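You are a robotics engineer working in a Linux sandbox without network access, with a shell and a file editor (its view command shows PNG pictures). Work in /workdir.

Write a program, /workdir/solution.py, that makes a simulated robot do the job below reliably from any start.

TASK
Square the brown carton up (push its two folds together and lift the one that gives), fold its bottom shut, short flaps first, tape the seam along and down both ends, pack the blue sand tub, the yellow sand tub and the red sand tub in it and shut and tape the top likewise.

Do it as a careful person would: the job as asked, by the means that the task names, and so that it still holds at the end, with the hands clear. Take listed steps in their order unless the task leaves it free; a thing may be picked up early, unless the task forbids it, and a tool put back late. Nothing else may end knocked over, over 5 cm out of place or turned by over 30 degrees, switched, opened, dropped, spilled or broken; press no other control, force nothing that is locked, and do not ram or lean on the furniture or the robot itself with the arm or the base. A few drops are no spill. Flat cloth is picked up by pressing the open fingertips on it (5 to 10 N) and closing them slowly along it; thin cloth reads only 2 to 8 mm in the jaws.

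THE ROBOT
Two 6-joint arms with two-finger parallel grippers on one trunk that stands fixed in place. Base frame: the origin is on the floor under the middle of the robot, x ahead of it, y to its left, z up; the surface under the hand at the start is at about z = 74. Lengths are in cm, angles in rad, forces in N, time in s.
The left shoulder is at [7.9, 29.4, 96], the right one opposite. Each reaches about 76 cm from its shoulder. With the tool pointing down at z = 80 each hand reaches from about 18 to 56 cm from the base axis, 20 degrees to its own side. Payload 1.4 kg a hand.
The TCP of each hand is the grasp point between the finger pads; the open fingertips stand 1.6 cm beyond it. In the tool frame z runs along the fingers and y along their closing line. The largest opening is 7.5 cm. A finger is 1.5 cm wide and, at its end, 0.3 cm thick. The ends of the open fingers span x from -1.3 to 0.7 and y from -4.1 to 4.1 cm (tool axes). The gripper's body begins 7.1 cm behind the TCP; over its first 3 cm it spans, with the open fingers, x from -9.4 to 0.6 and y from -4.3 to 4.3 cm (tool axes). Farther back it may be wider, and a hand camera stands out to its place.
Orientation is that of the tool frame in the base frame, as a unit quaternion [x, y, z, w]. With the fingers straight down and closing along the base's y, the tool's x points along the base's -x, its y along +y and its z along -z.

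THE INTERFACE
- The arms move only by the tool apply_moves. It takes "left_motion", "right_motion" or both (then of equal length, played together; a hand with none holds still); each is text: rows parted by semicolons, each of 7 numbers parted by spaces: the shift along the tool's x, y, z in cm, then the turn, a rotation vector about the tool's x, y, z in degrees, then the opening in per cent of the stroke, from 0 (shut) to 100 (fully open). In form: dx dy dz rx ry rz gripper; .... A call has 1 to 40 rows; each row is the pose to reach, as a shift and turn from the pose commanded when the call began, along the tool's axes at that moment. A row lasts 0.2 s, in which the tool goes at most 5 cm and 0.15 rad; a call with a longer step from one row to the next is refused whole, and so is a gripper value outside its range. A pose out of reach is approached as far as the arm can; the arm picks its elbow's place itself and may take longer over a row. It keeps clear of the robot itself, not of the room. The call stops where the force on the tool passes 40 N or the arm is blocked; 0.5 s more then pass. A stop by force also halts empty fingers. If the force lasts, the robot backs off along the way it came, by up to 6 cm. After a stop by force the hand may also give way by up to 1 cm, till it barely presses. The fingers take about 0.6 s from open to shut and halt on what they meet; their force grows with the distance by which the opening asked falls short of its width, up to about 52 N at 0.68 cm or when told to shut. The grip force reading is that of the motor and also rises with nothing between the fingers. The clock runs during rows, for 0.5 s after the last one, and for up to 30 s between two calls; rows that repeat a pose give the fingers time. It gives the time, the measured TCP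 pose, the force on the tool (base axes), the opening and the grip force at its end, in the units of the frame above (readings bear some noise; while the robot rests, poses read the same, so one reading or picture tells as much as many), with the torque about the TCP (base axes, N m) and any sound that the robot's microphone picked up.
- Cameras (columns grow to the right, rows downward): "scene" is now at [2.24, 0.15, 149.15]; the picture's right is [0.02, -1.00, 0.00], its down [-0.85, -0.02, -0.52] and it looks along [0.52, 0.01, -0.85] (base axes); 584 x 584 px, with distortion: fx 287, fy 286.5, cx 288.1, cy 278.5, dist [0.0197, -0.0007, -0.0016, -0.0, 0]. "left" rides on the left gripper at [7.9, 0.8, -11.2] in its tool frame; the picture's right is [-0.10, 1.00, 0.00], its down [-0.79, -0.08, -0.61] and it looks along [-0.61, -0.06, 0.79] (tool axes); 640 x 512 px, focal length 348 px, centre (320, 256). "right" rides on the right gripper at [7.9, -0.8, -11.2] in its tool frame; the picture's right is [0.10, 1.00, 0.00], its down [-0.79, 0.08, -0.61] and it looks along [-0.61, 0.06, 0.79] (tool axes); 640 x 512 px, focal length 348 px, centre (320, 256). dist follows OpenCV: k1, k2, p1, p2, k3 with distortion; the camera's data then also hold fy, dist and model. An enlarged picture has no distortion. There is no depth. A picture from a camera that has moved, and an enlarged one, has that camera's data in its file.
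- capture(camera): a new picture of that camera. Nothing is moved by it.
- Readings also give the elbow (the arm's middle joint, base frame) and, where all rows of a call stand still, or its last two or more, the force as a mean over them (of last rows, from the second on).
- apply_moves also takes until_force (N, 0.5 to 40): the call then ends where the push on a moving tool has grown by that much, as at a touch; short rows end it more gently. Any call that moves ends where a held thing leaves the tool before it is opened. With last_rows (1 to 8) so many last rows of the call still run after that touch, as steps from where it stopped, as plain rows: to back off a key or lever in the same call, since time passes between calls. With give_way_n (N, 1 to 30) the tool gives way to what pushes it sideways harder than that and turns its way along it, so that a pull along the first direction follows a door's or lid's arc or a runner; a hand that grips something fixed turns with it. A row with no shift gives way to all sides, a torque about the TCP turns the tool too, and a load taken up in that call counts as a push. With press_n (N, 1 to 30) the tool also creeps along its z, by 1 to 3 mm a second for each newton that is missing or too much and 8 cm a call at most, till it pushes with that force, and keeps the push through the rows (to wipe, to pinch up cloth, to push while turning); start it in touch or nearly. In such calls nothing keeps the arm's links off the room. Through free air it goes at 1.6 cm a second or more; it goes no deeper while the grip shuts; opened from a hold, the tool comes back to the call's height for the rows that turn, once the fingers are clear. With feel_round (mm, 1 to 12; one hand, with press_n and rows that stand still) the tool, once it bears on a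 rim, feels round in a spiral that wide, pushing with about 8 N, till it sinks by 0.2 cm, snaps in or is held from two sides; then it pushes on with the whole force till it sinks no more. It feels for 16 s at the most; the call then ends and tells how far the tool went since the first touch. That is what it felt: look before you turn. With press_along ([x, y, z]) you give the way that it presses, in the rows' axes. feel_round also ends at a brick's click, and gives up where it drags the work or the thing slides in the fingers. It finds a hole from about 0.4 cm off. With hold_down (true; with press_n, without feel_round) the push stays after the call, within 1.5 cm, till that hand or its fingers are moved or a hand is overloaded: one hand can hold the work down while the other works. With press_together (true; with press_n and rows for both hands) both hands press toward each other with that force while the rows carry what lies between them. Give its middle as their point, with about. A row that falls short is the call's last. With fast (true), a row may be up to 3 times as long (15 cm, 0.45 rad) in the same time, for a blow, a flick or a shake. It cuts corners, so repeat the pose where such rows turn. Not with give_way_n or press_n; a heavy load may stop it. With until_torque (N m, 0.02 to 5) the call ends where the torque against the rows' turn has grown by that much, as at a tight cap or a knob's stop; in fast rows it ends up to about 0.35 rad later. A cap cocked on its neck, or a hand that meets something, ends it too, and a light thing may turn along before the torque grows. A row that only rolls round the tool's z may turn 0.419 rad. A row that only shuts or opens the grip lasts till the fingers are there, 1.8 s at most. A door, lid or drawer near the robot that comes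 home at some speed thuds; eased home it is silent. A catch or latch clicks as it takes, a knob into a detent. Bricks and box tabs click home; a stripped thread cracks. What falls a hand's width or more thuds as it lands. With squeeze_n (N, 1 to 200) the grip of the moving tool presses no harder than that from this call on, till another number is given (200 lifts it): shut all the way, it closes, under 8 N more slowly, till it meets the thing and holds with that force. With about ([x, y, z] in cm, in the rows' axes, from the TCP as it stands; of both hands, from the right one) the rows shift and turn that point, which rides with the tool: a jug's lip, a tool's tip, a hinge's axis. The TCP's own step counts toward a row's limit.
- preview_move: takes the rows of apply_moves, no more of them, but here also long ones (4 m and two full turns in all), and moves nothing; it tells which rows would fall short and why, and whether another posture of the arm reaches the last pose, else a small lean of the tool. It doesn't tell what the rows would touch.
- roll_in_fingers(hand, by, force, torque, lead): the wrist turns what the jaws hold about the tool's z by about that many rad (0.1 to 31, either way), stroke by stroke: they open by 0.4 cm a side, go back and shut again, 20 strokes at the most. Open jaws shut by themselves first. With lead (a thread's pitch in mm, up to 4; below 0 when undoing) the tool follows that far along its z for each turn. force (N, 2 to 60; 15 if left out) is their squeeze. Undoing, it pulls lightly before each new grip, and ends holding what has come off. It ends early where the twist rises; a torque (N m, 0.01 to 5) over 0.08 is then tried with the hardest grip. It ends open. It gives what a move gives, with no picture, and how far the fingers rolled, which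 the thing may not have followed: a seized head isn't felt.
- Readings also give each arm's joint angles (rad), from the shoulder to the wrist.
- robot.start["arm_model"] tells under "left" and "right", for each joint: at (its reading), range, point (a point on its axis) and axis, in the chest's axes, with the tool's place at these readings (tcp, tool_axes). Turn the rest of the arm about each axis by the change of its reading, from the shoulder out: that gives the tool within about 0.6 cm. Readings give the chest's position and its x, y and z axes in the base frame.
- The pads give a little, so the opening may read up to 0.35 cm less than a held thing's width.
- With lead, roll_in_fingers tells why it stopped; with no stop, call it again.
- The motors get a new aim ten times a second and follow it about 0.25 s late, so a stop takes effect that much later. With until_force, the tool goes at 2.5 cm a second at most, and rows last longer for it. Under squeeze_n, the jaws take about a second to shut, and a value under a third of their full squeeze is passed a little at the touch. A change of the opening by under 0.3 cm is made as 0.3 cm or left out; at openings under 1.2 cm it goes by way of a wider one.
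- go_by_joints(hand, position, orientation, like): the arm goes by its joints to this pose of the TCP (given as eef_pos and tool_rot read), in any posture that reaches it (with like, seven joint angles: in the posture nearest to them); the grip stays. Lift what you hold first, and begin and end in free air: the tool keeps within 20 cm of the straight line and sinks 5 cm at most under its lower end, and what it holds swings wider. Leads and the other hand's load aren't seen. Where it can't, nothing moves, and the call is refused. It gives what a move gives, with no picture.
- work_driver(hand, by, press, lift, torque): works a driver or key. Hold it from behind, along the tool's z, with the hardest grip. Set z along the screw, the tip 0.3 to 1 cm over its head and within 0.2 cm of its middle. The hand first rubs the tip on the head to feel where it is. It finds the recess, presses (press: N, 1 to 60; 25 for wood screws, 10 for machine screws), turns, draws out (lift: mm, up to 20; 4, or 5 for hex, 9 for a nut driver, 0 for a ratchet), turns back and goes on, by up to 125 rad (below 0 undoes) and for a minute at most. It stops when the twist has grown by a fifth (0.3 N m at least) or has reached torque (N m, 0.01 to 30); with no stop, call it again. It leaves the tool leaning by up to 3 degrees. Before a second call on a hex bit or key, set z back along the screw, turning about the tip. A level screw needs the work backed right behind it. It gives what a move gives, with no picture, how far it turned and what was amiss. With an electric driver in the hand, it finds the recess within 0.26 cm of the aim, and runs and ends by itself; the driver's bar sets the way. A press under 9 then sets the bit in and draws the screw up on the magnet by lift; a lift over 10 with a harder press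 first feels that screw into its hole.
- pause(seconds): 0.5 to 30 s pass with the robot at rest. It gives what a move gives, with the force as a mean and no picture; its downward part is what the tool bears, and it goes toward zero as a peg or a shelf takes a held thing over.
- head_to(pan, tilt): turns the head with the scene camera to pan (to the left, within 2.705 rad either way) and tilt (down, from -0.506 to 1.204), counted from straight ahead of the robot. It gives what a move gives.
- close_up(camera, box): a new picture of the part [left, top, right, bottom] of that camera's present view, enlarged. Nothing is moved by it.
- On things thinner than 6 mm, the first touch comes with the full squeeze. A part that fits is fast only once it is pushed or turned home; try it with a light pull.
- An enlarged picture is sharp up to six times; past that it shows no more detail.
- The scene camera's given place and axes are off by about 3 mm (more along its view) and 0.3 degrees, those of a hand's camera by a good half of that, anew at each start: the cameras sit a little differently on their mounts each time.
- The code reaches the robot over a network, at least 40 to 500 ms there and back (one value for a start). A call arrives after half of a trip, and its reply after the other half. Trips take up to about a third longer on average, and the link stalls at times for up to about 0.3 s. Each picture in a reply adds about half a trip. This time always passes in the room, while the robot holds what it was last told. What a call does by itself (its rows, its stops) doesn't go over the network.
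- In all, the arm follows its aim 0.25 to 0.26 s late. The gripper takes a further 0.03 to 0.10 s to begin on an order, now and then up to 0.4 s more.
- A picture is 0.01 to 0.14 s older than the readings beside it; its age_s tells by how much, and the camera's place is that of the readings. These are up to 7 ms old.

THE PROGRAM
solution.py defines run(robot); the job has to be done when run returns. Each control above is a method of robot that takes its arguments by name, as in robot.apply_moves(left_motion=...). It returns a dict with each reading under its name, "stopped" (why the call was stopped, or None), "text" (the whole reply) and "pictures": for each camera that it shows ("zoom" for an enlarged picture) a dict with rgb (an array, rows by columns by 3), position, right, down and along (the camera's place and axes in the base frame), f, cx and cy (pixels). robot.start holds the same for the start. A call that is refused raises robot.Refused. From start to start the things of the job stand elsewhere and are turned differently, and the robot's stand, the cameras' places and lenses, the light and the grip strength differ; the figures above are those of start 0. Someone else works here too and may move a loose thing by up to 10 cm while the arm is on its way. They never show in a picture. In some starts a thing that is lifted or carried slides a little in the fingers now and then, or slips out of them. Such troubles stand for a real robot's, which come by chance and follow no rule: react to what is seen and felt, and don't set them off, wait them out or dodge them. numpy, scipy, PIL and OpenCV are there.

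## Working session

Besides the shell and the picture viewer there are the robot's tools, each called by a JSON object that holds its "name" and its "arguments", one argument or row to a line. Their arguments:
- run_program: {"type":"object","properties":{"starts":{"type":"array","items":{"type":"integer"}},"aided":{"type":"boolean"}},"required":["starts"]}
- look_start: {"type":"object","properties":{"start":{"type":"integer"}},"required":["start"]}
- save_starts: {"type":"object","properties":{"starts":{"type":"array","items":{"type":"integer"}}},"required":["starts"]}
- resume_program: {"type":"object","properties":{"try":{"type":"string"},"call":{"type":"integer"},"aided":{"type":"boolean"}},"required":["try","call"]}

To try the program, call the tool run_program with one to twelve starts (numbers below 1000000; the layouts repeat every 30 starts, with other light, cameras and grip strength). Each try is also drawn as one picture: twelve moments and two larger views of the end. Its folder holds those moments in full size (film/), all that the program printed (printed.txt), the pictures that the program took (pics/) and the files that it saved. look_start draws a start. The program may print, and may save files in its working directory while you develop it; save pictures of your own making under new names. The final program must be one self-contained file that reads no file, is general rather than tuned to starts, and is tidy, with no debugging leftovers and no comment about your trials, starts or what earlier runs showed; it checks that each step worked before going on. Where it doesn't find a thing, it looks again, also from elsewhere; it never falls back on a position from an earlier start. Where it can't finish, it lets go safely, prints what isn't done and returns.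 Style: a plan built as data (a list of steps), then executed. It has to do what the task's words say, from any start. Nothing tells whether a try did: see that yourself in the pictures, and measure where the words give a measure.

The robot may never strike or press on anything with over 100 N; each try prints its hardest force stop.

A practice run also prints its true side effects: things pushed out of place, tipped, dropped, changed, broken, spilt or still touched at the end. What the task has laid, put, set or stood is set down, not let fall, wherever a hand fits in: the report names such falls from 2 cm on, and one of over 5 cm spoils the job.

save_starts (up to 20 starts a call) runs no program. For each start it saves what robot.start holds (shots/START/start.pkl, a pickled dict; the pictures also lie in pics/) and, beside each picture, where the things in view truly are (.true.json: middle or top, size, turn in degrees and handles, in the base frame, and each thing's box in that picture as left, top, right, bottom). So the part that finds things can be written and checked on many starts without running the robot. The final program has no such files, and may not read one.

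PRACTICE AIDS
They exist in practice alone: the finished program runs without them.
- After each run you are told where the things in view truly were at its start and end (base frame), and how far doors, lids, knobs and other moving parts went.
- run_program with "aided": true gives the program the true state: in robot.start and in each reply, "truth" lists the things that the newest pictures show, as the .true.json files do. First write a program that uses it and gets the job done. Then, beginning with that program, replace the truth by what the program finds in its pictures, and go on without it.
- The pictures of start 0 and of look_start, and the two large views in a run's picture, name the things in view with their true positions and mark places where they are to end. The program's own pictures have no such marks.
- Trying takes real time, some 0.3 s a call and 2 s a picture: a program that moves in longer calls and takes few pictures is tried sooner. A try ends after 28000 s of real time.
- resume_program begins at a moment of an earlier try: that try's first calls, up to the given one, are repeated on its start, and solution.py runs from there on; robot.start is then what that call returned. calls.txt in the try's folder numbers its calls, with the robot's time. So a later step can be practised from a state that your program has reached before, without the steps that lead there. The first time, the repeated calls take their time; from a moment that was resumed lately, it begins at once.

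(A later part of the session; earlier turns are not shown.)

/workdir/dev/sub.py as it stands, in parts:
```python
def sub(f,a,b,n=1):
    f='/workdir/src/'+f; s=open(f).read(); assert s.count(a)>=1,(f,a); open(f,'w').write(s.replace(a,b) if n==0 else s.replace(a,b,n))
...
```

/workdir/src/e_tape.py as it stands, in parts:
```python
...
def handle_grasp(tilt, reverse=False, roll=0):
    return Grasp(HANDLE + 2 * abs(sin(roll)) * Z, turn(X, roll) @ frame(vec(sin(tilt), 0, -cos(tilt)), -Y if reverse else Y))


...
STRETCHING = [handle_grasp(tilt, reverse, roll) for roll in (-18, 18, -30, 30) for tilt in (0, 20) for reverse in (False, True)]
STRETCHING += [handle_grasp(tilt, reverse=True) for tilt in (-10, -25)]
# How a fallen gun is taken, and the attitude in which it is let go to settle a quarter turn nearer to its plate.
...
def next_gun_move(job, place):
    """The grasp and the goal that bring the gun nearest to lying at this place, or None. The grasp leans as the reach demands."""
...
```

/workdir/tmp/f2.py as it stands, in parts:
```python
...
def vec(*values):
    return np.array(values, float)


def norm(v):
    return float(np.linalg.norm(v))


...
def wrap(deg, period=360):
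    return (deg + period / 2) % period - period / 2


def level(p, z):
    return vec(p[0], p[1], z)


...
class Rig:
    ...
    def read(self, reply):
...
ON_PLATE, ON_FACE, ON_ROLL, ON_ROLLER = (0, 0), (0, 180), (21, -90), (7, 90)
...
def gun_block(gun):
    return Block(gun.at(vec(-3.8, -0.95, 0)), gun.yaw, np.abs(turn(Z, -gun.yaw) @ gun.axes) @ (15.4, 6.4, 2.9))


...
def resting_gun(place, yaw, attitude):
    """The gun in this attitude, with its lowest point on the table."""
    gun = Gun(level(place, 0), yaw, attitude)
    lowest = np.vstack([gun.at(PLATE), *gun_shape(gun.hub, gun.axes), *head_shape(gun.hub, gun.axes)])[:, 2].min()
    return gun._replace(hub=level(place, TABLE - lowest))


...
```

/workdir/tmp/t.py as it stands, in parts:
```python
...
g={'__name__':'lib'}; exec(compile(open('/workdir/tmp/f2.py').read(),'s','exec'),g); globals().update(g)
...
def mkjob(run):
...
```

```bash
cd /workdir && cat src/f_plan.py src/c_true.py; cat tmp/t.py; echo ------; cat tmp/t2.py; echo -----; cat tmp/x2.py; echo ----; cat dev/mk.sh; cat dev/final.sh
```

```text
# ---------------------------------------------------------------- the plan

Step = namedtuple('Step', 'name action check details back', defaults=(None, (), 0))
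Step.__doc__ = 'Action and check take the job and the details; a step that fails is tried again from so many steps back.'
ATTEMPTS = 4


def closing(end):
    return [
        Step('spread the long %s flaps' % end, spread, is_spread),
        Step('fold the short %s flaps' % end, fold_short_flaps, short_flaps_are_folded, back=1),
        Step('fold the near %s flap' % end, fold_long_flap, long_flap_is_folded, (NEAR,)),
        Step('fold the far %s flap' % end, fold_long_flap, long_flap_is_folded, (FAR,)),
        Step('lay the gun ready for the %s' % end, move_gun, gun_lies_at, ('gun_rest',)),
        Step('turn the carton for taping its %s' % end, swivel, is_turned, ('taping',)),
        Step('tape the %s' % end, tape, is_taped, back=2),
    ]


PLAN = [
    Step('find the things', survey),
    *[Step('calibrate the %s arm' % hand, calibrate, None, (hand,)) for hand in HANDS],
    Step('slide the flat carton into reach', slide_flat, flat_is_in_place),
    Step('square the carton', square, is_square, back=1),
    Step('stand the carton bottom up', stand, is_standing, (BOTTOM_UP,)),
    *closing('bottom'),
    Step('turn the carton back', swivel, is_turned, ('bench',)),
    Step('lay the carton down', lay_down, is_laid_down, back=1),
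    Step('stand the carton upright', stand, is_standing, (UPRIGHT,)),
    closing('top')[0],
    *[Step('pack the %s tub' % colour, pack, is_packed, (colour,)) for colour in COLOURS],
    *closing('top')[1:],
    Step('put the gun back', move_gun, gun_lies_at, ('gun_home',)),
]


def back_off(job, arm, push):
    """Let go of any flap, and draw the hand back against its last push and out of the work."""
    def go(*ways):
        job.rig.move(**{arm.name: list(ways)}, step=1.3)

    def clearance():
        return min(block.gap(arm.balls(arm.q)).min() for block in job.rig.blocks.values())

    if arm.width < 1.2:
        arm.release()
    away = Z if arm.put_back else unit(0.8 * Z - arm.aim[1][:, 2])
    if 0.05 < arm.width < 0.7:
        away = -arm.aim[1][:, 2]
        go(Way(arm.at(), None, 40, NO_PUSH), Way(), Way(), Way())
    elif push.any():
        go(Way(arm.at() - 0.35 * push, force=NO_PUSH))
    elif not arm.put_back and arm.grip < 1 < arm.width:
        go(Way(grip=100), Way(), Way(), Way())
    for _ in range(8):
        if clearance() > (0.5 if arm.put_back else 2):
            break
        go(Way(arm.goal() + 2.5 * away))


def recover(job):
    """Stop both pushes at once, draw the hands back, set down what they hold and park them, as far as each can be done."""
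    if job.box:
        job.expect(flaps=(*np.minimum(job.flaps[:LEFT], 50), *job.flaps[LEFT:]))
    arms = job.rig.arms.values()
    moves = [partial(job.rig.move, **{arm.name: Way(arm.at(), force=NO_PUSH) for arm in arms})]
    moves += [partial(back_off, job, arm, arm.last_push) for arm in arms]
    moves += [move for arm in arms for move in (lambda arm=arm: arm.put_back and arm.put_back(), partial(park, job, arm.name))]
    for move in moves:
        try:
            move()
        except Trouble as trouble:
            print('While recovering:', trouble)
            log('   RECOVER', trouble)  #DEV


def attempt(job, step):
    """Do a step and check it. A step that was cut short may have had its effect all the same."""
    done = True
    job.rig.left.slack = job.rig.right.slack = SLACK
    try:
        step.action(job, *step.details)
    except Trouble as trouble:
        print('Trouble with "%s": %s.' % (step.name, trouble))
        dev_trouble(trouble)  #DEV
        recover(job)
        done = False
    try:
        return step.check(job, *step.details) if step.check else done
    except Trouble as trouble:
        print('Cannot check "%s": %s.' % (step.name, trouble))
        dev_trouble(trouble)  #DEV
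        return False


def run(robot):
    job = Job(robot)
    failures = [0] * len(PLAN)
    k = 0
    k = resume(job)  #DEV
    while k < len(PLAN):
        log('==', k, PLAN[k].name)  #DEV
        if attempt(job, PLAN[k]):
            if mark(job, k): return  #DEV
            k += 1
            continue
        failures[k] += 1
        log('FAILED', k, PLAN[k].name)  #DEV
        if DEV_ONCE and sum(failures) >= DEV_ONCE: return  #DEV
        if failures[k] == ATTEMPTS:
            recover(job)
            print('Not done: %s.' % '; '.join(step.name for step in PLAN[k:]))
            return
        k -= PLAN[k].back
    print('The carton is packed and taped.')


# ---------------------------------------------------------------- finding out where the hands truly are

def finger(side, sections):
    return np.array([(x, side * (STROKE / 2 + 0.15 + y), z) for z, back, thick in sections for x in (back, 0.7) for y in (0, thick)])


def landmarks(arm):
    """In tool axes: the hand camera's case and the two open fingertips, and the parts that they grow out of."""
    middle, axes = arm.camera[0] - 1.2 * arm.camera[1][2], arm.camera[1]
    marks = [cuboid(middle, 1.1, axes)] + [finger(side, ((1.6, -0.4, 0.15), (-1.4, -3.7, 1))) for side in (1, -1)]
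    stems = [np.vstack([cuboid(middle, 0.6), cuboid(vec(-2, 0, -12.5), 0.7)])]
    return marks, stems + [finger(side, ((-1.2, -3.5, 1), (-5.5, -9, 2.2))) for side in (1, -1)]


def outline_filter(view, arm, q, which):
    """A filter that answers to a landmark's dark outline on a light ground, its corner in the picture, and the share in sight."""
    p, R = arm.fk(q)
    marks, stems = ([view.pixel(p + part @ R.T) for part in parts] for parts in landmarks(arm))
    mark, scale = marks.pop(which), view.scale(p)
    corner = np.floor(mark.min(0) - 0.7 * scale).astype(int)
    body, rest = np.zeros((2, *np.ceil(mark.max(0) + 0.7 * scale - corner).astype(int)[::-1]), np.uint8)
    paint(body, mark - corner)
    for other in marks + stems:
        paint(rest, other - corner)
    paint_balls(rest, view, np.delete(arm.balls(q), [0, 1, 2, 3, 4, 5, 14, 15, 16], 0) * (1, 1, 1, 0.9), corner)
    whole = cv2.GaussianBlur(body.astype(np.float32), (0, 0), 0.15 * scale) - body
    seen = whole * (cv2.GaussianBlur(rest, (0, 0), 0.1 * scale) < 30)
    outer, inner = np.maximum(seen, 0), np.maximum(-seen, 0)
    return outer / (outer.sum() + 1) - inner / (inner.sum() + 1), corner, np.abs(seen).sum() / np.abs(whole).sum()


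def find_landmark(view, light, arm, q, which, reach):
    """The pixel at which a landmark's middle is seen, within reach of where it is expected, or None."""
    pattern, corner, share = outline_filter(view, arm, q, which)
    p, R = arm.fk(q)
    span = int(reach * view.scale(p)) + 2
    size = np.array(pattern.shape[::-1]) + 2 * span
    window = cv2.getRectSubPix(np.clip(light, -0.9, -0.15), tuple(size.tolist()), tuple((corner - span + (size - 1) / 2).tolist()))
    contrast = cv2.GaussianBlur(cv2.matchTemplate(window, pattern, cv2.TM_CCORR), (0, 0), 1)
    if share < 0.5 or contrast.max() < 0.2:
        return None
    shift = np.array(cv2.minMaxLoc(contrast)[3]) - span
    return view.pixel(p + R @ landmarks(arm)[0][which].mean(0)) + shift


ERROR_SPREAD = np.r_[np.radians([1, 1, 1, 4, 4, 4]), 2, 2, 2, 0.25, 0.25, 0.25]


def fit_arm(arm, shots, touches):
    """Fit the errors of the joint readings to pictures (view, lightness, joint angles) and to touches (joint angles, height).

    Returns how many of the landmarks agree with the fit.
    """
    middles = [mark.mean(0) for mark in landmarks(arm)[0]]
    errors = np.zeros(12)

    def misses(x, sightings):
        arm.dq, arm.dp = x[:6], x[6:9]
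        poses = [arm.fk(q) for _, _, q in shots]
        return np.array([(shots[k][0].pixel(poses[k][0] + poses[k][1] @ (middles[which] + x[9:] * (which == 0))) - pixel)
                         / shots[k][0].scale(poses[k][0]) for k, which, pixel in sightings]).reshape(-1, 2)

    def residuals(x, sightings, noise):
        seen = misses(x, sightings).ravel() / noise
        felt = [(lowest_point(arm, q) - z) / noise * 2 for q, z in touches]
        return np.r_[seen, felt, 0.7 * x / ERROR_SPREAD]

    arm.dq, arm.dp = errors[:6], errors[6:9]
    for reach, marks, noise in ((4, [0], 0.8), (2, [0, 1, 2], 0.4), (0.8, [0, 1, 2], 0.2)):
        found = [(k, which, find_landmark(view, light, arm, q, which, reach))
                 for k, (view, light, q) in enumerate(shots) for which in marks]
        found = [sighting for sighting in found if sighting[2] is not None]
        errors = least_squares(residuals, errors, loss='soft_l1', x_scale=ERROR_SPREAD, args=(found, noise)).x
        apart = np.linalg.norm(misses(errors, found), axis=1)
    log('   CAL', arm.name, np.round(np.degrees(errors[:6]), 1), np.round(errors[6:], 2), ' '.join('%d.%d:%.2f' % (k, w, a) for (k, w, _), a in zip(found, apart)), [round(lowest_point(arm, q) - z, 2) for q, z in touches])  #DEV
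    return int((apart < 0.4).sum())


def lowest_point(arm, q):
    p, R = arm.fk(q)
    return min((p + R @ vec(x, y, 1.6))[2] for x in (-0.4, 0.7) for y in (-0.25, 0.25))
import json,sys,glob,pickle,time,numpy as np,cv2,collections
from PIL import Image
g={'__name__':'lib'}; exec(compile(open('/workdir/tmp/f2.py').read(),'s','exec'),g); globals().update(g)
class R: start=pickle.load(open('/workdir/shots/28/start.pkl','rb'))
def mkjob(run):
    job=Job(R)
    def rich(x):
        if isinstance(x, dict): return {k: rich(v) for k, v in x.items()}
        if isinstance(x, tuple) and len(x) == 3 and isinstance(x[0], str) and x[0] == 'NT': return g[x[1]](*[rich(v) for v in x[2]])
        if isinstance(x, list): return [rich(v) for v in x]
        return x
    st=rich(pickle.loads(pickle.load(open('runs/%s/state_11.pkl'%run,'rb'))[1]))
    job.__dict__.update(st['job']); job.rig.blocks=st['blocks']
    for h,d in st['arms'].items(): job.rig.arms[h].__dict__.update(d)
    return job
if len(sys.argv)>2:
  job=mkjob(sys.argv[1]); att=g[sys.argv[2]]
  print('edge',job.edge,job.gun_rest,job.taping)
  for yaw in (90,135,180,225):
    for hub in ((job.edge+8,job.gun_rest.hub[1]-3),(54.5,-59),(62,-48),(68,-45)):
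        job.gun=resting_gun(hub,yaw,att); t=time.time()
        m=next_gun_move(job,job.gun_rest)
        print(sys.argv[2],yaw,np.round(hub),m and (np.round(job.gun.axes@m[0].axes[:,2],1),np.round(m[1].hub),round(m[1].yaw),np.round(m[1].axes@m[0].axes[:,2],1)),'%.0fs'%(time.time()-t))
------
import sys; sys.argv=sys.argv[:1]
exec(open('/workdir/tmp/t.py').read())
job=mkjob('105_start137'); arm=job.rig.right
print(arm.dp,np.degrees(arm.dq))
def info(gun,grasp):
    o=[]
    for off in ((0,0),(5,0),(0,7)):
        way=at_gun(gun,grasp,*off); q,m=arm.solve(way.p,way.R); b=arm.balls(q,80)
        gp=min((bl.gap(b).min(),n) for n,bl in job.rig.blocks.items() if n!='gun')
        j=np.minimum(q-arm.low,arm.high-q).argmin()
        o.append('%.2f j%d %.1f%s'%(m,j+1,gp[0],gp[1][:3]))
    return ' | '.join(o)
for hub in ((48,-50),(45,-48),(45,-54)):
  for yaw in (170,200):
    gun=resting_gun(hub,yaw,ON_PLATE); print(hub,yaw)
    for t,r in ((-10,0),(-25,0),(-25,18),(-25,-18),(-32,0)):
        print('   ',t,r,info(gun,handle_grasp(t,True,r)))
for yaw in (50,90,110):
    gun=resting_gun((52,-49),yaw,ON_PLATE); print('goal',yaw)
    for t,r in ((-10,0),(-25,0),(-25,18),(-25,-18)):
        print('   ',t,r,info(gun,handle_grasp(t,True,r)))
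-----
STOP, DEV_ONCE = None, 1
_resume = resume
def resume(job):
    k = _resume(job)
    if DEV.get('dry'): return 99
    rig = job.rig
    for arm in rig.arms.values():
        arm.grip = arm.width / STROKE * 100; arm.settle()
    rig.look()
    for r in (24, 16):
        rig.zoom(vec(58, -59, 79), r)
    log(TRUTH.get('red tape gun'))
    return 99
----
#!/bin/bash
# usage: [R=018:mark] [N=lines] dev/mk.sh extra files...   (dev build + dry run)
cd /workdir; cat src/a_base.py src/dev.py src/b_things.py src/c_*.py src/d_carton.py src/e_*.py src/f_plan.py src/t_truth.py src/z_dev.py "$@" > solution.py 2>/dev/null
if [ -n "$R" ]; then python3 - "$R" <<'P'
import sys,glob,pickle
t,m=sys.argv[1].split(':')
d=sorted(glob.glob('runs/%s*'%t))[0]
tm,st=pickle.load(open('%s/state_%s.pkl'%(d,m),'rb'))
calls=[l.split() for l in open(d+'/calls.txt') if l.split() and l.split()[0].isdigit()]
c=[int(l[0]) for l in calls if float(l[1])<=tm+0.051][-1]
open('solution.py','a').write('\nRESUME = %r\nRESUME_AT = %r\n'%(st,m))
print('resume try',d[5:],'call',c)
P
fi
python3 -m py_compile solution.py
./py dev/dry.py 2>&1 | cut -c1-400 | tail -${N:-2}
#!/bin/bash
# final build: no dev lines
cd /workdir; cat src/a_base.py src/b_things.py src/c_see.py src/c_true.py src/c_work.py src/d_carton.py src/e_pack.py src/e_tape.py src/f_plan.py | grep -v '#DEV' > ${1:-solution.py}
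python3 -m py_compile ${1:-solution.py} && wc -l ${1:-solution.py}
python3 - ${1:-solution.py} <<'P'
import ast,sys,re,builtins,collections
src=open(sys.argv[1]).read(); tree=ast.parse(src)
loads=collections.Counter(n.id for n in ast.walk(tree) if isinstance(n,ast.Name) and isinstance(n.ctx,ast.Load))
attrs=collections.Counter(n.attr for n in ast.walk(tree) if isinstance(n,ast.Attribute) and isinstance(n.ctx,ast.Load))
top=set()
for n in tree.body:
    if isinstance(n,(ast.FunctionDef,ast.ClassDef)): top.add(n.name)
    elif isinstance(n,ast.Assign):
        for t in n.targets:
            top|={m.id for m in ast.walk(t) if isinstance(m,ast.Name) and isinstance(m.ctx,ast.Store)}
    elif isinstance(n,(ast.Import,ast.ImportFrom)): top|={(a.asname or a.name) for a in n.names}
print('unused top:',sorted(t for t in top if not loads[t] and t!='run'))
print('unused methods:',[m.name for c in tree.body if isinstance(c,ast.ClassDef) for m in c.body if isinstance(m,ast.FunctionDef) and not attrs[m.name] and m.name!='__init__'])
print('unused attrs:',sorted({n.attr for n in ast.walk(tree) if isinstance(n,ast.Attribute) and isinstance(n.ctx,ast.Store) and not attrs[n.attr]}))
stores={n.id for n in ast.walk(tree) if isinstance(n,ast.Name) and isinstance(n.ctx,ast.Store)}|{a.arg for n in ast.walk(tree) if isinstance(n,ast.arguments) for a in n.args+n.kwonlyargs+[x for x in (n.vararg,n.kwarg) if x]}|{n.name for n in ast.walk(tree) if isinstance(n,(ast.FunctionDef,ast.ExceptHandler))}
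print('undefined:',sorted(n for n in loads if n not in top|stores and not hasattr(builtins,n)))
for f in ast.walk(tree):
    if isinstance(f,ast.FunctionDef):
        l={n.id for n in ast.walk(f) if isinstance(n,ast.Name) and isinstance(n.ctx,ast.Load)}
        s={n.id for n in ast.walk(f) if isinstance(n,ast.Name) and isinstance(n.ctx,ast.Store)}|{a.arg for a in f.args.args}
        u=s-l-{'_','self'}
        if u: print('unused in',f.name,u)
print('longest',max(map(len,src.split('\n'))), 'over 140:',sum(len(l)>140 for l in src.split('\n')))
P
```

```bash
cd /workdir && cp tmp/final_v1.py solution.py && cat dev/dry.py && cat src/dev.py src/z_dev.py src/t_truth.py && ./py tmp/t2.py
```

```text
import sys,os,pickle,time,traceback
import numpy as np
from scipy.spatial.transform import Rotation as Rot
os.makedirs('/tmp/dry',exist_ok=True); os.chdir('/tmp/dry')
g={'__name__':'lib'}; exec(compile(open('/workdir/solution.py').read(),'solution.py','exec'),g)
HANDS=g['HANDS']; vec=g['vec']; Z=g['Z']; Box=g['Box']
class Fake:
    class Refused(Exception): pass
    def __init__(s):
        s.start=pickle.load(open('/workdir/shots/28/start.pkl','rb'))
        s.now=dict(s.start); s.now['stopped']=None; s.now['text']=''
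        s.kin={h:g['Arm'](h,s.start['arm_model'][h],vec(0,0,96)) for h in HANDS}
        s.q={h:s.kin[h].q0.copy() for h in HANDS}
        s.cmd={h:s.kin[h].chain(s.q[h])[:2] for h in HANDS}
        s.gap=99; s.rows={h:[] for h in HANDS}; s.true={}
    def put(s,h,p,R,q):
        s.q[h]=q; s.cmd[h]=(p,R); s.now[h+'_eef_pos']=p; s.now[h+'_tool_rot']=Rot.from_matrix(R).as_quat(); s.now[h+'_joint angles']=np.insert(q,2,0)
    def apply_moves(s,**k):
        rows={h:[np.array(r.split(),float) for r in k[h+'_motion'].split(';')] for h in HANDS if h+'_motion' in k}
        base=dict(s.cmd); n=len(next(iter(rows.values()))); arms=g['DEV']['rig'].arms; worst=99
        for i in range(n):
            for h in rows:
                r=rows[h][i]; p0,R0=base[h]; prev=s.cmd[h]
                p=p0+R0@r[:3]; R=R0@Rot.from_rotvec(np.radians(r[3:6])).as_matrix()
                assert np.linalg.norm(p-prev[0])<=5.001 and np.linalg.norm(g['rotvec'](prev[1].T@R))<=.1501,'step'
                s.put(h,p,R,s.kin[h].ik(p,R,s.q[h])[0]); s.now[h+'_width']=round(max(r[6]*.075,g['DEV'].get('width',{}).get(h,0)),2)
            if s.rows:
                for h in rows: s.true[h]=s.rows[h].pop(0) if s.rows[h] else (print("   DIVIDED",h) or s.true[h])
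            a,b=[arms[h].balls(s.true.get(h,s.q[h])) for h in HANDS]
            Dm=np.linalg.norm(a[:,None,:3]-b[None,:,:3],axis=2)-a[:,None,3]-b[None,:,3]
            if Dm.min()<worst: worst=Dm.min(); pair=tuple(int(t) for t in np.unravel_index(Dm.argmin(),Dm.shape))
        for h in rows:
            p,R=s.kin[h].chain(s.true[h])[:2]; s.now[h+'_eef_pos']=p; s.now[h+'_tool_rot']=Rot.from_matrix(R).as_quat(); s.now[h+'_joint angles']=np.insert(s.true[h],2,0)
        if worst<3: print('   arms gap %.1f'%worst,'%d/%d'%pair)
        s.gap=min(s.gap,worst)
        s.now['time']+=n*.2+.5
        return dict(s.now,text='')
    def pause(s,seconds): s.now['time']+=seconds; return dict(s.now)
    def capture(s,camera): return dict(s.now,pictures={camera:s.start['pictures'][camera]})
    def close_up(s,camera,box): return dict(s.now,pictures={'zoom':s.start['pictures'][camera]})
    def go_by_joints(s,**k): return dict(s.now)
    def head_to(s,**k): return dict(s.now)
r=Fake()
dr=g['dev_row']
ALL=[]
g['dev_row']=lambda a,q,m:(dr(a,q,m),r.rows[a.name].append(q),ALL.append((a.name,q,a.point)))
if 'RESUME' in g:
    st=pickle.loads(g['RESUME'])
    for h in HANDS:
        a=st['arms'][h]; r.put(h,*a['command'],r.kin[h].ik(*a['command'],a['q'])[0])
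    r.start=dict(r.now,pictures=r.start['pictures'])
LAY=pickle.load(open('/workdir/dev/layouts.pkl','rb'))[int(os.environ.get('L',28))]
D=vec(*LAY['d'],0); Block=g['Block']
def see_table(job):
    job.edge=35+D[0]; job.right_end=-85; job.table=np.zeros(3)
    job.rig.blocks['table']=Block(vec(job.edge+50,0,64),0,vec(50,120,10)); job.rig.blocks['boards']=Block(vec(job.edge+58,0,74),0,vec(20,120,60))
def see_tray(job): job.rig.blocks['tray']=Block(vec(*LAY['tray'][:2],74),LAY['tray'][2],vec(9.5,9.5,1.2))
RNG=np.random.default_rng(int(os.environ.get('SEED',0))); NOISE=float('SEED' in os.environ)
if NOISE:
    for c in LAY['tubs']:
        if RNG.random()<.3:
            for _ in range(50):
                p=np.array(LAY['tubs'][c][:2])+RNG.uniform(3,10)*g['toward'](RNG.uniform(0,360))[:2]
                if min(np.hypot(*(p-np.array(LAY['tubs'][o][:2]))) for o in LAY['tubs'] if o!=c)>5.5 and np.abs((p-LAY['tray'][:2])@g['turn'](Z,LAY['tray'][2])[:2,:2]).max()<7: LAY['tubs'][c]=vec(*p,76); break
    def noisy(f,dyaw,sd):
        def h(job,*a):
            f(job,*a); job.expect(box=Box(job.box.centre+vec(*RNG.normal(0,sd,2),0),job.box.yaw+RNG.normal(dyaw,2.5)))
        return h
    def cal(job,hand):
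        a=job.rig.arms[hand]; a.dq=np.radians(RNG.normal(0,1,6)*(.8,.8,.8,2.5,2.5,2.5)); a.dp=RNG.normal(0,1,3)*(1.2,.5,.5); a.reckon_aim()
    NY={'square':(0,.7),'stand':(-3,.9),'swivel':(0,.9),'lay_down':(0,1.3),'fold_long_flap':(0,.3)}
    g['PLAN'][:]=[st._replace(action=noisy(st.action,*NY[st.action.__name__])) if st.action.__name__ in NY else st for st in g['PLAN']]
def see_box(job,stances=(),scan=()):
    if job.box is None: job.expect(box=Box(vec(*LAY['flat'][:2],74),LAY['flat'][2]+180))
    if sys._getframe(1).f_code.co_name=='route': return Box(job.box.centre+vec(*eval(os.environ.get('LAG','0,1')),0),job.box.yaw+(-7 if job.box.yaw>120 else 7))
    return job.box
GUN=[float(x) for x in os.environ.get('GUN','%f,%f,0'%(65+D[0],-54+D[1])).split(',')]
if NOISE and 'GUN' not in os.environ: GUN=[GUN[0]+RNG.normal(0,1.5),GUN[1]+RNG.normal(0,1.5),RNG.normal(-3,5)]
def see_gun(job):
    job.gun=job.gun or g['Gun'](vec(*GUN[:2],76.9),GUN[2]); job.rig.blocks['gun']=g['gun_block'](job.gun); return job.gun
def see_tub(job,c):
    if c not in job.rig.blocks: job.rig.blocks[c]=g['tub_block'](g['level'](LAY['tubs'][c],78.6))
    return job.rig.blocks[c].centre+2.1*Z
def feel(rig,arm,place):
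    rig.move(**{arm.name:g['Way'](place-Z)}); return place[2]
g['Rig'].feel=feel; g['Rig'].heard=lambda s:'rip snap'; g['Seam'].confirm_tape=lambda s:0
def see_roller(job):
    seam=g['Seam'](job); job.rig.travel(seam.arm,seam.way(-5.5,-2)); T=g['TAPING']; g['hold_gun'](job,T._replace(axes=g['turn'](g['Y'],float(os.environ.get('SAG',0)))@T.axes))
class Col:
    tub=lid=lambda s,c:0
    def __init__(s,v,t): s.bluish=s.yellowish=s.reddish=s.red=s.blue=s.yellow=s.light=np.zeros((9,9))
g['View'].sample=lambda s,im,P:np.tile((np.abs(np.arange(41)-20)<6)*1.,(9,1))
def widths(f,hand,w):
    def h(job,*a):
        k=hand or a[0].name; g['DEV']['width']={k:w}
        try: return f(job,*a)
        finally: g['DEV']['width']={}
    return h
def mark(j,n):
    print('   margin %.2f'%g['DEV']['margin'],g['DEV']['margin_q'] if g['DEV']['margin']<.12 else ''); print('   BENT',*g['DEV']['bent']) if g['DEV'].get('bent',(0,))[0]>3 else 0; g['DEV'].update(margin=9,bent=(0,)); return n==g['STOP']
g.update(see_table=see_table,see_tray=see_tray,see_box=see_box,see_gun=see_gun,see_tub=see_tub,confirm_box=lambda job:0,see_roller=see_roller,Colours=Col,fit_arm=lambda *a:9,
  find_lid=lambda v,c,m,h,z,x,y:vec(np.mean(x),np.mean(y),z),find_tub=lambda v,m,l:l,angles=lambda:0,mark=mark,glance=lambda *a:(g['DEV']['rig'].scene,Col(0,0),0),
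  pinch_board=widths(g['pinch_board'],None,.2),take_tub=widths(g['take_tub'],None,5),take_gun=widths(g['take_gun'],'right',2.2))
g['PLAN'][:]=[st._replace(check=None) for st in g['PLAN']]
if not os.environ.get('CAL'): g['PLAN'][1:3]=[st._replace(action=cal if NOISE else lambda *a:0) for st in g['PLAN'][1:3]]
if 'Seam' in g:
    real=g['Seam'].roller
    def roller(m):
        a,u=real(m); F=m.arm.force; fs=F@m.s; E=2*g['END']
        if fs>2: return (-1.2,u) if u<.4 else (1.0,1.2)
        if F[2]<-2: return (a,1.2) if a<E+.4 else (E+1.2,-1.5)
        if fs<-2: return E+1.2,u
        return a,u
    g['Seam'].roller=roller
g['DEV']['dry']=True
t=time.time()
try: g['run'](r); print('DRY OK arms gap %.1f'%r.gap,'time',round(r.now['time']),'cpu %.1f'%(time.time()-t))
except Exception as e: print('DRY FAIL',repr(e),[(f.name,f.lineno) for f in traceback.extract_tb(e.__traceback__)][1:])
pickle.dump(ALL,open('/tmp/dry/rows.pkl','wb'))


# ---------------------------------------------------------------- DEV
import pickle, os, sys, traceback
LOG = open('log.txt', 'a', buffering=1) if __name__ != 'lib' else sys.stdout
TRUTH = {}
DEV = dict(quiet=0, time=0, margin=9)


def log(*a):
    print(*a, file=LOG)


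def dev_start(start):
    if 'arm_model' not in start:
        start = dict(start, arm_model=ARM0)
        start.setdefault('chest position', [0, 0, 96])
    if not all(h in start.get('pictures', {}) for h in HANDS):
        d = dict(rgb=0, position=[0, 0, 0], right=X, down=Y, along=Z, f=1, cx=0, cy=0)
        start = dict(start, pictures=dict(left=d, right=d))
    return start


def dev_read(rig, r):
    DEV['time'] = r.get('time', DEV['time']); DEV['rig'] = rig
    for x in r.get('truth') or []:
        TRUTH[x['name']] = x
    DEV['heard'] = ''.join(l[7:] for l in r.get('text', '').split('\n') if l.startswith('heard:'))
    if r.get('truth'): DEV['fresh'] = {x['name']: x for x in r['truth']}


def dev_row(arm, q, margin):
    if margin < DEV['margin']:
        DEV['margin'] = margin; DEV['margin_q'] = (arm.name[0], np.round(q, 2).tolist(), f1(arm.fk(q)[0]))


def dev_closest(arm, p, fit):
    a = math.degrees(norm(fit.fun[3:]) / 5)
    if a > DEV.get('bent', (0,))[0]: DEV['bent'] = (round(a, 1), arm.name[0], f1(p), np.round(fit.x, 2).tolist())


def f1(v):
    return '(' + ' '.join('%.1f' % x for x in v) + ')'


def dev_moved(rig, part, r):
    extra = [l for l in r['text'].split('\n') if l and not l.startswith(('time', 'stops so far', 'stopped in', 'left_', 'right_', 'chest', 'head', 'left joints', 'right joints', 'truth'))]
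    if not DEV['quiet'] or r['stopped'] or any(not e.startswith('heard') for e in extra):
        log('t%.0f' % r['time'], *['%s %s e%s%s w%.1f' % (a.name[0], f1(a.goal()), f1(a.at() - a.goal()), ' F' + f1(a.force) + 'lag %.1f*%.2f' % (norm(a.command[0] - a.fk(a.q)[0]), DEV['share'][a.name]) if a.force.any() else '', a.width) for a in part], r['stopped'] or '', *extra)


def dev_follow(rig, ways, row, extras):
    if not DEV.get('dry'):
        log('   F', *['%s miss %s extra %s' % (h[0], f1(w.p - rig.arms[h].at()), f1(extras[h])) for h, w in zip(ways, row)])


def angles():
    if not TRUTH: return
    ab = lambda n: ''.join(w[0].upper() if w == 'back' else w[0] for w in n.split()[2:])
    c = TRUTH.get('brown carton', {})
    log('   ANG', ' '.join('%s=%.0f' % (ab(n), t['now']) for n, t in sorted(TRUTH.items()) if 'now' in t), c.get('centre'), c.get('yaw'), c.get('tilt'))


def dev_trouble(e):
    log('TROUBLE', e, [(f.name, f.lineno) for f in traceback.extract_tb(e.__traceback__)][1:])
    log('   BENT', *DEV.pop('bent', ()))
    if DEV.get('dry'): raise RuntimeError(e)
    DEV['quiet'] = 0
    try: DEV['rig'].zoom(vec(48, -22, 84), 32); angles()
    except Exception: pass


def mark(job, name):
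    rig = job.rig
    log('MARK', name, DEV['time'])
    if DEV.get('bent', (0,))[0] > 1: log('   BENT', *DEV['bent'])
    DEV['bent'] = (0,)
    st = dict(job={k: v for k, v in job.__dict__.items() if k != 'rig'}, blocks=rig.blocks,
              arms={h: {k: getattr(a, k) for k in 'camera dq dp point command aim grip force q adrift'.split()} for h, a in rig.arms.items()})
    def plain(x):
        if isinstance(x, dict): return {k: plain(v) for k, v in x.items()}
        if isinstance(x, View): return None
        if isinstance(x, tuple) and hasattr(x, '_fields'): return ('NT', type(x).__name__, [plain(v) for v in x])
        if isinstance(x, list): return [plain(v) for v in x]
        return x
    with open('state_%s.pkl' % name, 'wb') as f:
        pickle.dump((DEV['time'], pickle.dumps(plain(st))), f)
    return name == STOP


def resume(job):
    if 'RESUME' not in globals():
        return 0
    def rich(x):
        if isinstance(x, dict): return {k: rich(v) for k, v in x.items()}
        if isinstance(x, tuple) and len(x) == 3 and isinstance(x[0], str) and x[0] == 'NT': return globals()[x[1]](*[rich(v) for v in x[2]])
        if isinstance(x, list): return [rich(v) for v in x]
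        return x
    st = rich(pickle.loads(RESUME))
    job.__dict__.update(st['job']); job.rig.blocks = st['blocks']
    for h, d in st['arms'].items():
        job.rig.arms[h].__dict__.update(d)
    job.rig.face(*HEAD_POSES[0])
    return int(RESUME_AT) + 1


ARM0 = {'left': {'at': [0.32498, 0.30177, 0.0, 1.58598, 1.25926, 1.56957, 0.32655], 'range': [[-2.58309, 3.01942], [-1.53589, 2.05949], [0.0, 0.0], [0.03491, 3.05433], [-1.53589, 1.53589], [0.03491, 3.10669], [-2.05949, 2.05949]], 'point': [[6.0, 30.0, -4.09], [7.89, 29.36, 0.0], [7.89, 29.36, 0.0], [15.33, 26.85, 25.21], [39.16, 18.82, 23.27], [42.87, 17.58, 15.85], [39.11, 18.84, 12.34]], 'axis': [[0.0, 0.0, -1.0], [0.3194, 0.9476, 0.0], [0.0, 0.0, 0.0], [0.3194, 0.9476, 0.0], [0.3194, 0.9476, 0.0], [0.9476, -0.3193, -0.0055], [0.0055, -0.0006, 1.0]], 'slides': [False, False, False, False, False, False, False], 'tcp': [34.63, 18.84, -0.74], 'tool_axes': [[-1.0, -0.0014, 0.0055], [-0.0014, 1.0, 0.0006], [-0.0055, 0.0006, -1.0]]}, 'right': {'at': [0.59376, 0.36722, 0.0, 1.49767, 1.27531, 1.56678, 0.59446], 'range': [[-2.58309, 3.01942], [-1.53589, 2.05949], [0.0, 0.0], [0.03491, 3.05433], [-1.53589, 1.53589], [0.03491, 3.10669], [-2.05949, 2.05949]], 'point': [[6.0, -30.0, -4.09], [7.66, -28.88, 0.0], [7.66, -28.88, 0.0], [15.51, -23.58, 24.64], [36.39, -9.48, 23.28], [39.67, -7.27, 15.89], [36.39, -9.47, 12.35]], 'axis': [[0.0, 0.0, 1.0], [-0.5595, 0.8288, 0.0], [0.0, 0.0, 0.0], [-0.5595, 0.8288, 0.0], [-0.5595, 0.8288, 0.0], [-0.8288, -0.5595, -0.0015], [-0.001, 0.0042, -1.0]], 'slides': [False, False, False, False, False, False, False], 'tcp': [31.98, -9.41, -0.74], 'tool_axes': [[-1.0, 0.0007, 0.001], [0.0007, 1.0, 0.0042], [-0.001, 0.0042, -1.0]]}}


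STOP, DEV_ONCE = None, 0


def carton_parts(x, now):
    R = Rotation.from_rotvec(x[3:6]).as_matrix(); u, w, m = R[:, 0], R[:, 1], R[:, 2]
    d, e = cos(x[6]) * u + sin(x[6]) * m, -sin(x[6]) * u + cos(x[6]) * m
    out = {}
    for name, c, inward, h, ax in (('front', -7.5 * d, m, 5.05, u), ('back', 7.5 * d, -m, 5.05, u), ('left', -11 * u, -e, 4.7, d), ('right', 11 * u, e, 4.7, d)):
        c = x[:3] + c - 0.175 * inward
        out['brown carton' + ('' if name == 'front' else ' %s wall' % name)] = (c, None if name == 'front' else w)
        for end, k in (('top', 1), ('bottom', -1)):
            n = 'brown carton %s %s flap' % (name, end); f = now.get(n, 0)
            out[n] = (c + k * (h + 3.75 * cos(f)) * w + 3.75 * sin(f) * inward, ax)
    return out


def carton_fit(quiet=False):
    T = {k: t for k, t in DEV.get('fresh', {}).items() if 'brown carton' in k and 'inside' not in k and 'centre' in t}
    if DEV.get('dry') or len(T) < 3: return
    now = {k: t['now'] for k, t in T.items() if 'now' in t}
    def res(x):
        P = carton_parts(x, now); r = [0.003 * (x[6] - 90)]
        for k, t in T.items():
            r += list(P[k][0] - t['centre'])
            if 'axis' in t: r += list(10 * np.cross(P[k][1], t['axis']))
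            if k.endswith('wall'): r.append(0.3 * (x[6] - (180 - t['now'] if 'back' in k else t['now'])))
        return r
    c0 = np.mean([t['centre'] for t in T.values()], 0)
    fit = min((least_squares(res, np.r_[c0, rotvec(turn(Z, yaw) @ turn(X, p)), 60]) for p in (0, -90, 180, 90) for yaw in (-90,)), key=lambda f: f.cost)
    x = fit.x; R = Rotation.from_rotvec(x[3:6]).as_matrix()
    s = R[:, 0] * np.sign(R[1, 0])
    if not quiet:
        log('   CARTON', f1(x[:3]), 'yaw %.0f roll %.0f' % (heading(s), math.degrees(math.asin(s[2]))), 'pitch %.0f' % math.degrees(math.atan2(R[:, 1] @ toward(heading(s) - 90), R[2, 1])), 'a %.0f' % x[6])
    return x[:3], heading(s), x[6]


def dev_carton(view, evidence, stance, values, fits):
    t = carton_fit(True)
    err = '' if t is None else 'err %s yaw %.1f skew %.0f' % (f1((carton_axes(stance, *values[:4])[0] - t[0])), values[2] - t[1], t[2])
    log('   BOX', stance, f1(values), 'misfit', ' '.join('%.2f' % f[1] for f in fits), err)
    dev_overlay('box', view, evidence, carton_shape(stance, values))
    angles()


def dev_overlay(name, view, evidence, parts):
    im = view.rgb.copy(); im[evidence == 0] //= 2
    for P in parts: cv2.polylines(im, [cv2.convexHull(np.round(view.pixel(P) * 16).astype(np.int32))], True, (0, 255, 0), 1, cv2.LINE_AA, 4)
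    cv2.imwrite('%s_%04d.jpg' % (name, DEV['time']), im[..., ::-1])


def dev_seen(name, p, yaw=None):
    t = DEV.get('fresh', {}).get(name)
    log('   SEEN', name, DEV.pop('like', ''), f1(p[:2]), '' if t is None else 'err ' + f1(np.array(p[:2]) - t['centre'][:2]) + ('' if yaw is None else ' %.1f' % (yaw - t['yaw'])))


def gun_truth(job, seam):
    t = DEV.get('fresh', {}).get('red tape gun')
    if t and not DEV.get('dry'):
        p, R = seam.arm.fk(seam.arm.q)
        c = p + R @ ((vec(-3.8, -0.95, 0) - job.grasp.place) @ job.grasp.axes)
        e = vec(*t['centre']) - c
        log('   GUN true-model s %.1f n %.1f z %.1f' % (e @ seam.s, e @ seam.n, e[2]), t.get('yaw'), t.get('tilt'))
[ 1.03938866 -0.13154701  0.01925294] [-1.04357234 -0.30481888  0.71824103  1.72415822 -0.76872995 -0.07150288]
(48, -50) 170
    -10 0 -0.72 j3 -8.4tab | -0.66 j3 -6.7tab | -0.27 j3 -0.9tab
    -25 0 0.75 j3 1.2tab | 0.68 j3 6.2tab | 0.91 j3 5.9car
    -25 18 0.85 j3 0.9tab | 0.79 j3 3.6car | 1.02 j3 0.8car
    -25 -18 0.57 j3 0.9tab | 0.48 j3 5.9tab | 0.70 j3 6.9tab
    -32 0 1.00 j3 1.2tab | 0.94 j3 6.2tab | 1.19 j3 5.6car
(48, -50) 200
    -10 0 0.40 j3 1.1tab | 0.25 j3 2.5car | 0.36 j4 2.3car
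    -25 0 0.95 j3 1.2tab | 0.87 j4 2.4car | 0.90 j4 2.3car
    -25 18 1.22 j2 -0.7car | 1.20 j3 -0.6car | 1.27 j4 -2.4car
    -25 -18 0.45 j3 0.9tab | 0.33 j3 3.8car | 0.36 j4 5.6car
    -32 0 1.12 j3 1.2tab | 1.07 j3 2.2car | 1.10 j4 2.4car
(45, -48) 170
    -10 0 0.42 j3 1.1tab | 0.28 j3 5.4car | 0.42 j3 4.8car
    -25 0 1.04 j3 1.2tab | 0.99 j3 4.4car | 1.05 j4 4.2car
    -25 18 1.11 j3 0.3car | 1.06 j3 0.8car | 1.13 j4 -0.2car
    -25 -18 0.92 j3 0.9tab | 0.86 j3 5.9tab | 0.90 j4 6.9tab
    -32 0 1.20 j2 1.2tab | 1.19 j3 4.2car | 1.30 j4 4.0car
(45, -48) 200
    -10 0 0.72 j4 -0.5car | 0.58 j4 -0.5car | 0.56 j4 -0.8car
    -25 0 1.14 j4 -0.7car | 0.99 j4 -0.7car | 1.00 j4 -0.3car
    -25 18 1.31 j3 -3.0car | 1.29 j4 -3.0car | 1.18 j3 -2.9car
    -25 -18 0.76 j4 0.6car | 0.62 j4 0.6car | 0.57 j4 3.9car
    -32 0 1.22 j5 -0.5car | 1.18 j4 -0.5car | 1.19 j5 1.2car
(45, -54) 170
    -10 0 -0.35 j3 -5.6tab | -0.15 j3 -0.8tab | -0.11 j3 -0.3tab
    -25 0 0.85 j3 1.2tab | 0.79 j3 6.2tab | 0.96 j4 7.5tab
    -25 18 0.99 j3 0.9tab | 0.94 j3 5.9tab | 1.12 j4 4.7car
    -25 -18 0.62 j3 0.9tab | 0.53 j3 5.9tab | 0.70 j3 6.9tab
    -32 0 1.07 j3 1.2tab | 1.02 j3 6.2tab | 1.22 j4 7.2tab
(45, -54) 200
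    -10 0 0.62 j3 1.1tab | 0.47 j4 4.9car | 0.46 j4 5.2car
    -25 0 1.03 j4 1.2tab | 0.89 j4 5.1car | 0.90 j4 5.7car
    -25 18 1.27 j2 0.9tab | 1.26 j4 1.8car | 1.26 j3 1.3car
    -25 -18 0.54 j3 0.9tab | 0.40 j4 5.9tab | 0.33 j4 6.9tab
    -32 0 1.17 j5 1.2tab | 1.07 j4 5.2car | 1.08 j4 6.7car
goal 50
    -10 0 0.44 j6 1.1tab | 0.38 j4 6.1tab | 0.31 j4 8.0tab
    -25 0 0.33 j6 1.2tab | 0.28 j4 6.2tab | 0.16 j4 7.5tab
    -25 18 -0.15 j3 -7.1tab | -0.40 j3 -4.3tab | -0.52 j3 -7.3tab
    -25 -18 0.32 j6 0.9tab | 0.32 j6 5.9tab | 0.24 j6 5.0car
goal 90
    -10 0 -0.22 j3 -6.2tab | -0.25 j3 -3.2tab | -0.41 j3 -6.8tab
    -25 0 0.25 j3 1.2tab | -0.08 j3 4.4tab | 0.30 j3 5.0car
    -25 18 -0.47 j3 -7.8tab | -0.41 j3 -6.6tab | -0.48 j3 -7.7tab
    -25 -18 0.99 j3 0.9tab | 0.93 j3 5.9tab | 1.00 j6 5.4car
goal 110
    -10 0 -0.80 j3 -8.8tab | -0.49 j3 -6.9tab | -0.71 j3 -8.1tab
    -25 0 -0.10 j3 -0.9tab | -0.11 j3 2.3tab | 0.32 j3 4.3car
    -25 18 -0.57 j3 -7.5tab | -0.56 j3 -6.1tab | -0.51 j3 -6.5tab
    -25 -18 0.80 j3 0.9tab | 0.74 j3 5.9tab | 1.01 j3 6.9tab
```

```bash
cd /workdir && cat dev/sub.py && cat > tmp/e.py <<'E'
from sub import *
sub('e_tape.py', "STRETCHING += [handle_grasp(tilt, reverse=True) for tilt in (-10, -25)]", "STRETCHING += [handle_grasp(tilt, True, roll) for roll in (0, -18) for tilt in (-10, -25)]")
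E
PYTHONPATH=dev ./py tmp/e.py && dev/final.sh tmp/f2.py && cat > tmp/t3.py <<'E'
import sys; A=sys.argv[1:]; sys.argv=sys.argv[:1]
exec(open('/workdir/tmp/t.py').read())
job=mkjob(A[0]); arm=job.rig.right
def chain(gun):
    out=[]
    for _ in range(6):
        job.gun=gun
        place=job.gun_rest
        if gun.attitude==ON_PLATE and norm(gun_block(gun).centre - gun_block(place).centre) < 2.8 and abs(wrap(gun.yaw - place.yaw)) < 12: return out+['OK']
        m=next_gun_move(job,place)
        if m is None:
            shift = level(vec(job.edge + 8, job.gun_rest.hub[1] - 3) - gun.hub[:2], 0)
            if gun.attitude not in (ON_PLATE, ON_FACE) or norm(shift) < 3: return out+['FAIL']
            gun=gun._replace(hub=gun.hub+shift); out.append('drag'); continue
        goal=m[1]
        if goal.attitude not in (ON_PLATE,):
            att={(3,-98):ON_ROLL,(8,-25):ON_PLATE,(3,25):ON_PLATE}[goal.attitude]
            goal=resting_gun(goal.hub,goal.yaw,att)
        gun=goal; out.append('%d,%d,%d'%(*gun.hub[:2],gun.yaw))
    return out+['LONG']
att=g[A[1]]
print('edge',job.edge,job.gun_rest.hub,job.gun_rest.yaw)
for yaw in eval(A[2]):
    for hub in ((54.5,-59),(62,-48),(54,-45)):
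        t=time.time(); print(A[1],yaw,hub,chain(resting_gun(hub,yaw,att)),'%.0fs'%(time.time()-t),flush=True)
E
(./py tmp/t3.py 105_start137 ON_PLATE "range(-180,180,45)" > tmp/o1.txt 2>&1 &) ; ./py tmp/t3.py 105_start137 ON_ROLL "range(0,360,45)" > tmp/o2.txt 2>&1; sleep 20; cat tmp/o1.txt tmp/o2.txt
```

```text
def sub(f,a,b,n=1):
    f='/workdir/src/'+f; s=open(f).read(); assert s.count(a)>=1,(f,a); open(f,'w').write(s.replace(a,b) if n==0 else s.replace(a,b,n))
def between(f,a,b,new):
    f='/workdir/src/'+f; s=open(f).read(); i=s.index(a); j=s.index(b,i) if b else len(s); open(f,'w').write(s[:i]+new+s[j:])
2239 tmp/f2.py
unused top: []
unused methods: []
unused attrs: ['__doc__']
undefined: []
longest 137 over 140: 0
edge 40.2 [ 54.2 -47.5  76.9] 50.059845976060785
ON_PLATE -180 (54.5, -59) ['drag', '54,-47,-309', 'OK'] 2s
ON_PLATE -180 (62, -48) ['drag', '54,-47,-309', 'OK'] 2s
ON_PLATE -180 (54, -45) ['drag', '54,-47,-309', 'OK'] 2s
ON_PLATE -135 (54.5, -59) ['drag', 'FAIL'] 2s
ON_PLATE -135 (62, -48) ['drag', 'FAIL'] 2s
ON_PLATE -135 (54, -45) ['drag', 'FAIL'] 2s
ON_PLATE -90 (54.5, -59) ['54,-47,50', 'OK'] 0s
ON_PLATE -90 (62, -48) ['drag', '51,-48,-5', '54,-47,50', 'OK'] 1s
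ON_PLATE -90 (54, -45) ['drag', '51,-48,-5', '54,-47,50', 'OK'] 1s
ON_PLATE -45 (54.5, -59) ['54,-47,50', 'OK'] 0s
ON_PLATE -45 (62, -48) ['57,-47,12', '54,-47,50', 'OK'] 1s
ON_PLATE -45 (54, -45) ['54,-47,50', 'OK'] 0s
ON_PLATE 0 (54.5, -59) ['54,-47,50', 'OK'] 0s
ON_PLATE 0 (62, -48) ['54,-47,50', 'OK'] 0s
ON_PLATE 0 (54, -45) ['54,-47,50', 'OK'] 0s
ON_PLATE 45 (54.5, -59) ['54,-47,50', 'OK'] 1s
ON_PLATE 45 (62, -48) ['54,-47,50', 'OK'] 1s
ON_PLATE 45 (54, -45) ['OK'] 0s
ON_PLATE 90 (54.5, -59) ['drag', '54,-47,50', 'OK'] 2s
ON_PLATE 90 (62, -48) ['drag', '54,-47,50', 'OK'] 2s
ON_PLATE 90 (54, -45) ['54,-47,50', 'OK'] 1s
ON_PLATE 135 (54.5, -59) ['drag', '54,-47,50', 'OK'] 2s
ON_PLATE 135 (62, -48) ['drag', '54,-47,50', 'OK'] 2s
ON_PLATE 135 (54, -45) ['54,-47,50', 'OK'] 1s
edge 40.2 [ 54.2 -47.5  76.9] 50.059845976060785
ON_ROLL 0 (54.5, -59) ['54,-51,-29', '54,-47,50', 'OK'] 1s
ON_ROLL 0 (62, -48) ['54,-51,-29', '54,-47,50', 'OK'] 1s
ON_ROLL 0 (54, -45) ['54,-51,-29', '54,-47,50', 'OK'] 2s
ON_ROLL 45 (54.5, -59) ['FAIL'] 0s
ON_ROLL 45 (62, -48) ['FAIL'] 0s
ON_ROLL 45 (54, -45) ['54,-51,-29', '54,-47,50', 'OK'] 1s
ON_ROLL 90 (54.5, -59) ['59,-51,190', 'drag', '54,-47,50', 'OK'] 4s
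ON_ROLL 90 (62, -48) ['FAIL'] 0s
ON_ROLL 90 (54, -45) ['FAIL'] 0s
ON_ROLL 135 (54.5, -59) ['54,-51,170', 'drag', '54,-47,50', 'OK'] 6s
ON_ROLL 135 (62, -48) ['FAIL'] 0s
ON_ROLL 135 (54, -45) ['FAIL'] 0s
ON_ROLL 180 (54.5, -59) ['54,-51,170', 'drag', '54,-47,50', 'OK'] 5s
ON_ROLL 180 (62, -48) ['54,-51,170', 'drag', '54,-47,50', 'OK'] 5s
ON_ROLL 180 (54, -45) ['54,-51,170', 'drag', '54,-47,50', 'OK'] 6s
ON_ROLL 225 (54.5, -59) ['FAIL'] 0s
ON_ROLL 225 (62, -48) ['FAIL'] 0s
ON_ROLL 225 (54, -45) ['54,-51,170', 'drag', '54,-47,50', 'OK'] 9s
ON_ROLL 270 (54.5, -59) ['FAIL'] 0s
ON_ROLL 270 (62, -48) ['FAIL'] 0s
ON_ROLL 270 (54, -45) ['59,-51,-109', 'drag', 'FAIL'] 2s
ON_ROLL 315 (54.5, -59) ['54,-51,-29', '54,-47,50', 'OK'] 1s
ON_ROLL 315 (62, -48) ['54,-51,-29', '54,-47,50', 'OK'] 1s
ON_ROLL 315 (54, -45) ['54,-51,-29', '54,-47,50', 'OK'] 2s
```

```bash
cd /workdir && grep -il "slip" runs/*/printed.txt | head -30; echo; grep -h -i "left the\|slip" runs/10[34]*/printed.txt | cut -c1-200; ls runs/104_start137; sed -n 1,40p runs/104_start137/printed.txt | cut -c1-260
```

```text
runs/090_start17/printed.txt
runs/096_start35/printed.txt

Trouble with "tape the bottom": a move was stopped: stopped in row 6 (right hand): the held thing left the tool; the commanded pose is now the measured one.
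Trouble with "put the gun back": a move was stopped: stopped in row 1 (right hand): the held thing left the tool; the commanded pose is now the measured one.
Trouble with "tape the bottom": a move was stopped: stopped in row 26 (right hand): the held thing left the tool; the commanded pose is now the measured one.
Trouble with "pack the blue tub": a move was stopped: stopped in row 4 (right hand): the held thing left the tool; the commanded pose is now the measured one.
Trouble with "tape the top": a move was stopped: stopped in row 1 (right hand): the held thing left the tool; the commanded pose is now the measured one.
calls.txt
film
film.png
pics
printed.txt
solution.py
Trouble with "tape the bottom": a move was stopped: stopped in row 26 (right hand): the held thing left the tool; the commanded pose is now the measured one.
Trouble with "lay the gun ready for the bottom": nothing of the colour sought is in view.
Cannot check "lay the gun ready for the bottom": nothing of the colour sought is in view.
Trouble with "lay the gun ready for the bottom": nothing of the colour sought is in view.
Cannot check "lay the gun ready for the bottom": nothing of the colour sought is in view.
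Trouble with "lay the gun ready for the bottom": nothing of the colour sought is in view.
Cannot check "lay the gun ready for the bottom": nothing of the colour sought is in view.
Trouble with "lay the gun ready for the bottom": nothing of the colour sought is in view.
Cannot check "lay the gun ready for the bottom": nothing of the colour sought is in view.
Not done: lay the gun ready for the bottom; turn the carton for taping its bottom; tape the bottom; turn the carton back; lay the carton down; stand the carton upright; spread the long top flaps; pack the blue tub; pack the yellow tub; pack the red tub; fold t
```

```bash
cd /workdir && sed -n 250,290p runs/104_start137/calls.txt | cut -c1-200; ls runs/108_start137/pics | tail -12
```

```text
250 525.6 s close_up
251 526.2 s capture
252 526.3 s close_up
253 526.9 s capture
254 527.0 s close_up
255 533.0 s apply_moves
256 533.0 s capture
257 534.5 s apply_moves
258 536.1 s apply_moves
259 537.5 s apply_moves
260 544.5 s apply_moves
261 544.6 s close_up
262 546.2 s apply_moves
263 549.2 s apply_moves
264 549.2 s capture
265 549.4 s close_up
266 556.0 s apply_moves
267 557.8 s apply_moves
268 559.0 s apply_moves
269 565.5 s apply_moves
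270 566.3 s go_by_joints
271 570.5 s apply_moves
272 571.4 s go_by_joints
273 571.4 s capture
274 571.6 s close_up
275 572.1 s close_up
276 572.3 s capture
277 572.4 s close_up
278 573.2 s capture
279 574.5 s head_to
280 574.6 s capture
281 574.7 s capture
282 576.3 s head_to
283 576.4 s capture
284 576.5 s capture
285 577.8 s head_to
286 577.9 s capture
287 578.0 s capture
288 579.4 s head_to
289 579.4 s capture
290 579.5 s capture
318_scene.json
318_scene.png
319_scene.json
319_scene.png
320_zoom.json
320_zoom.png
321_zoom.json
321_zoom.png
```

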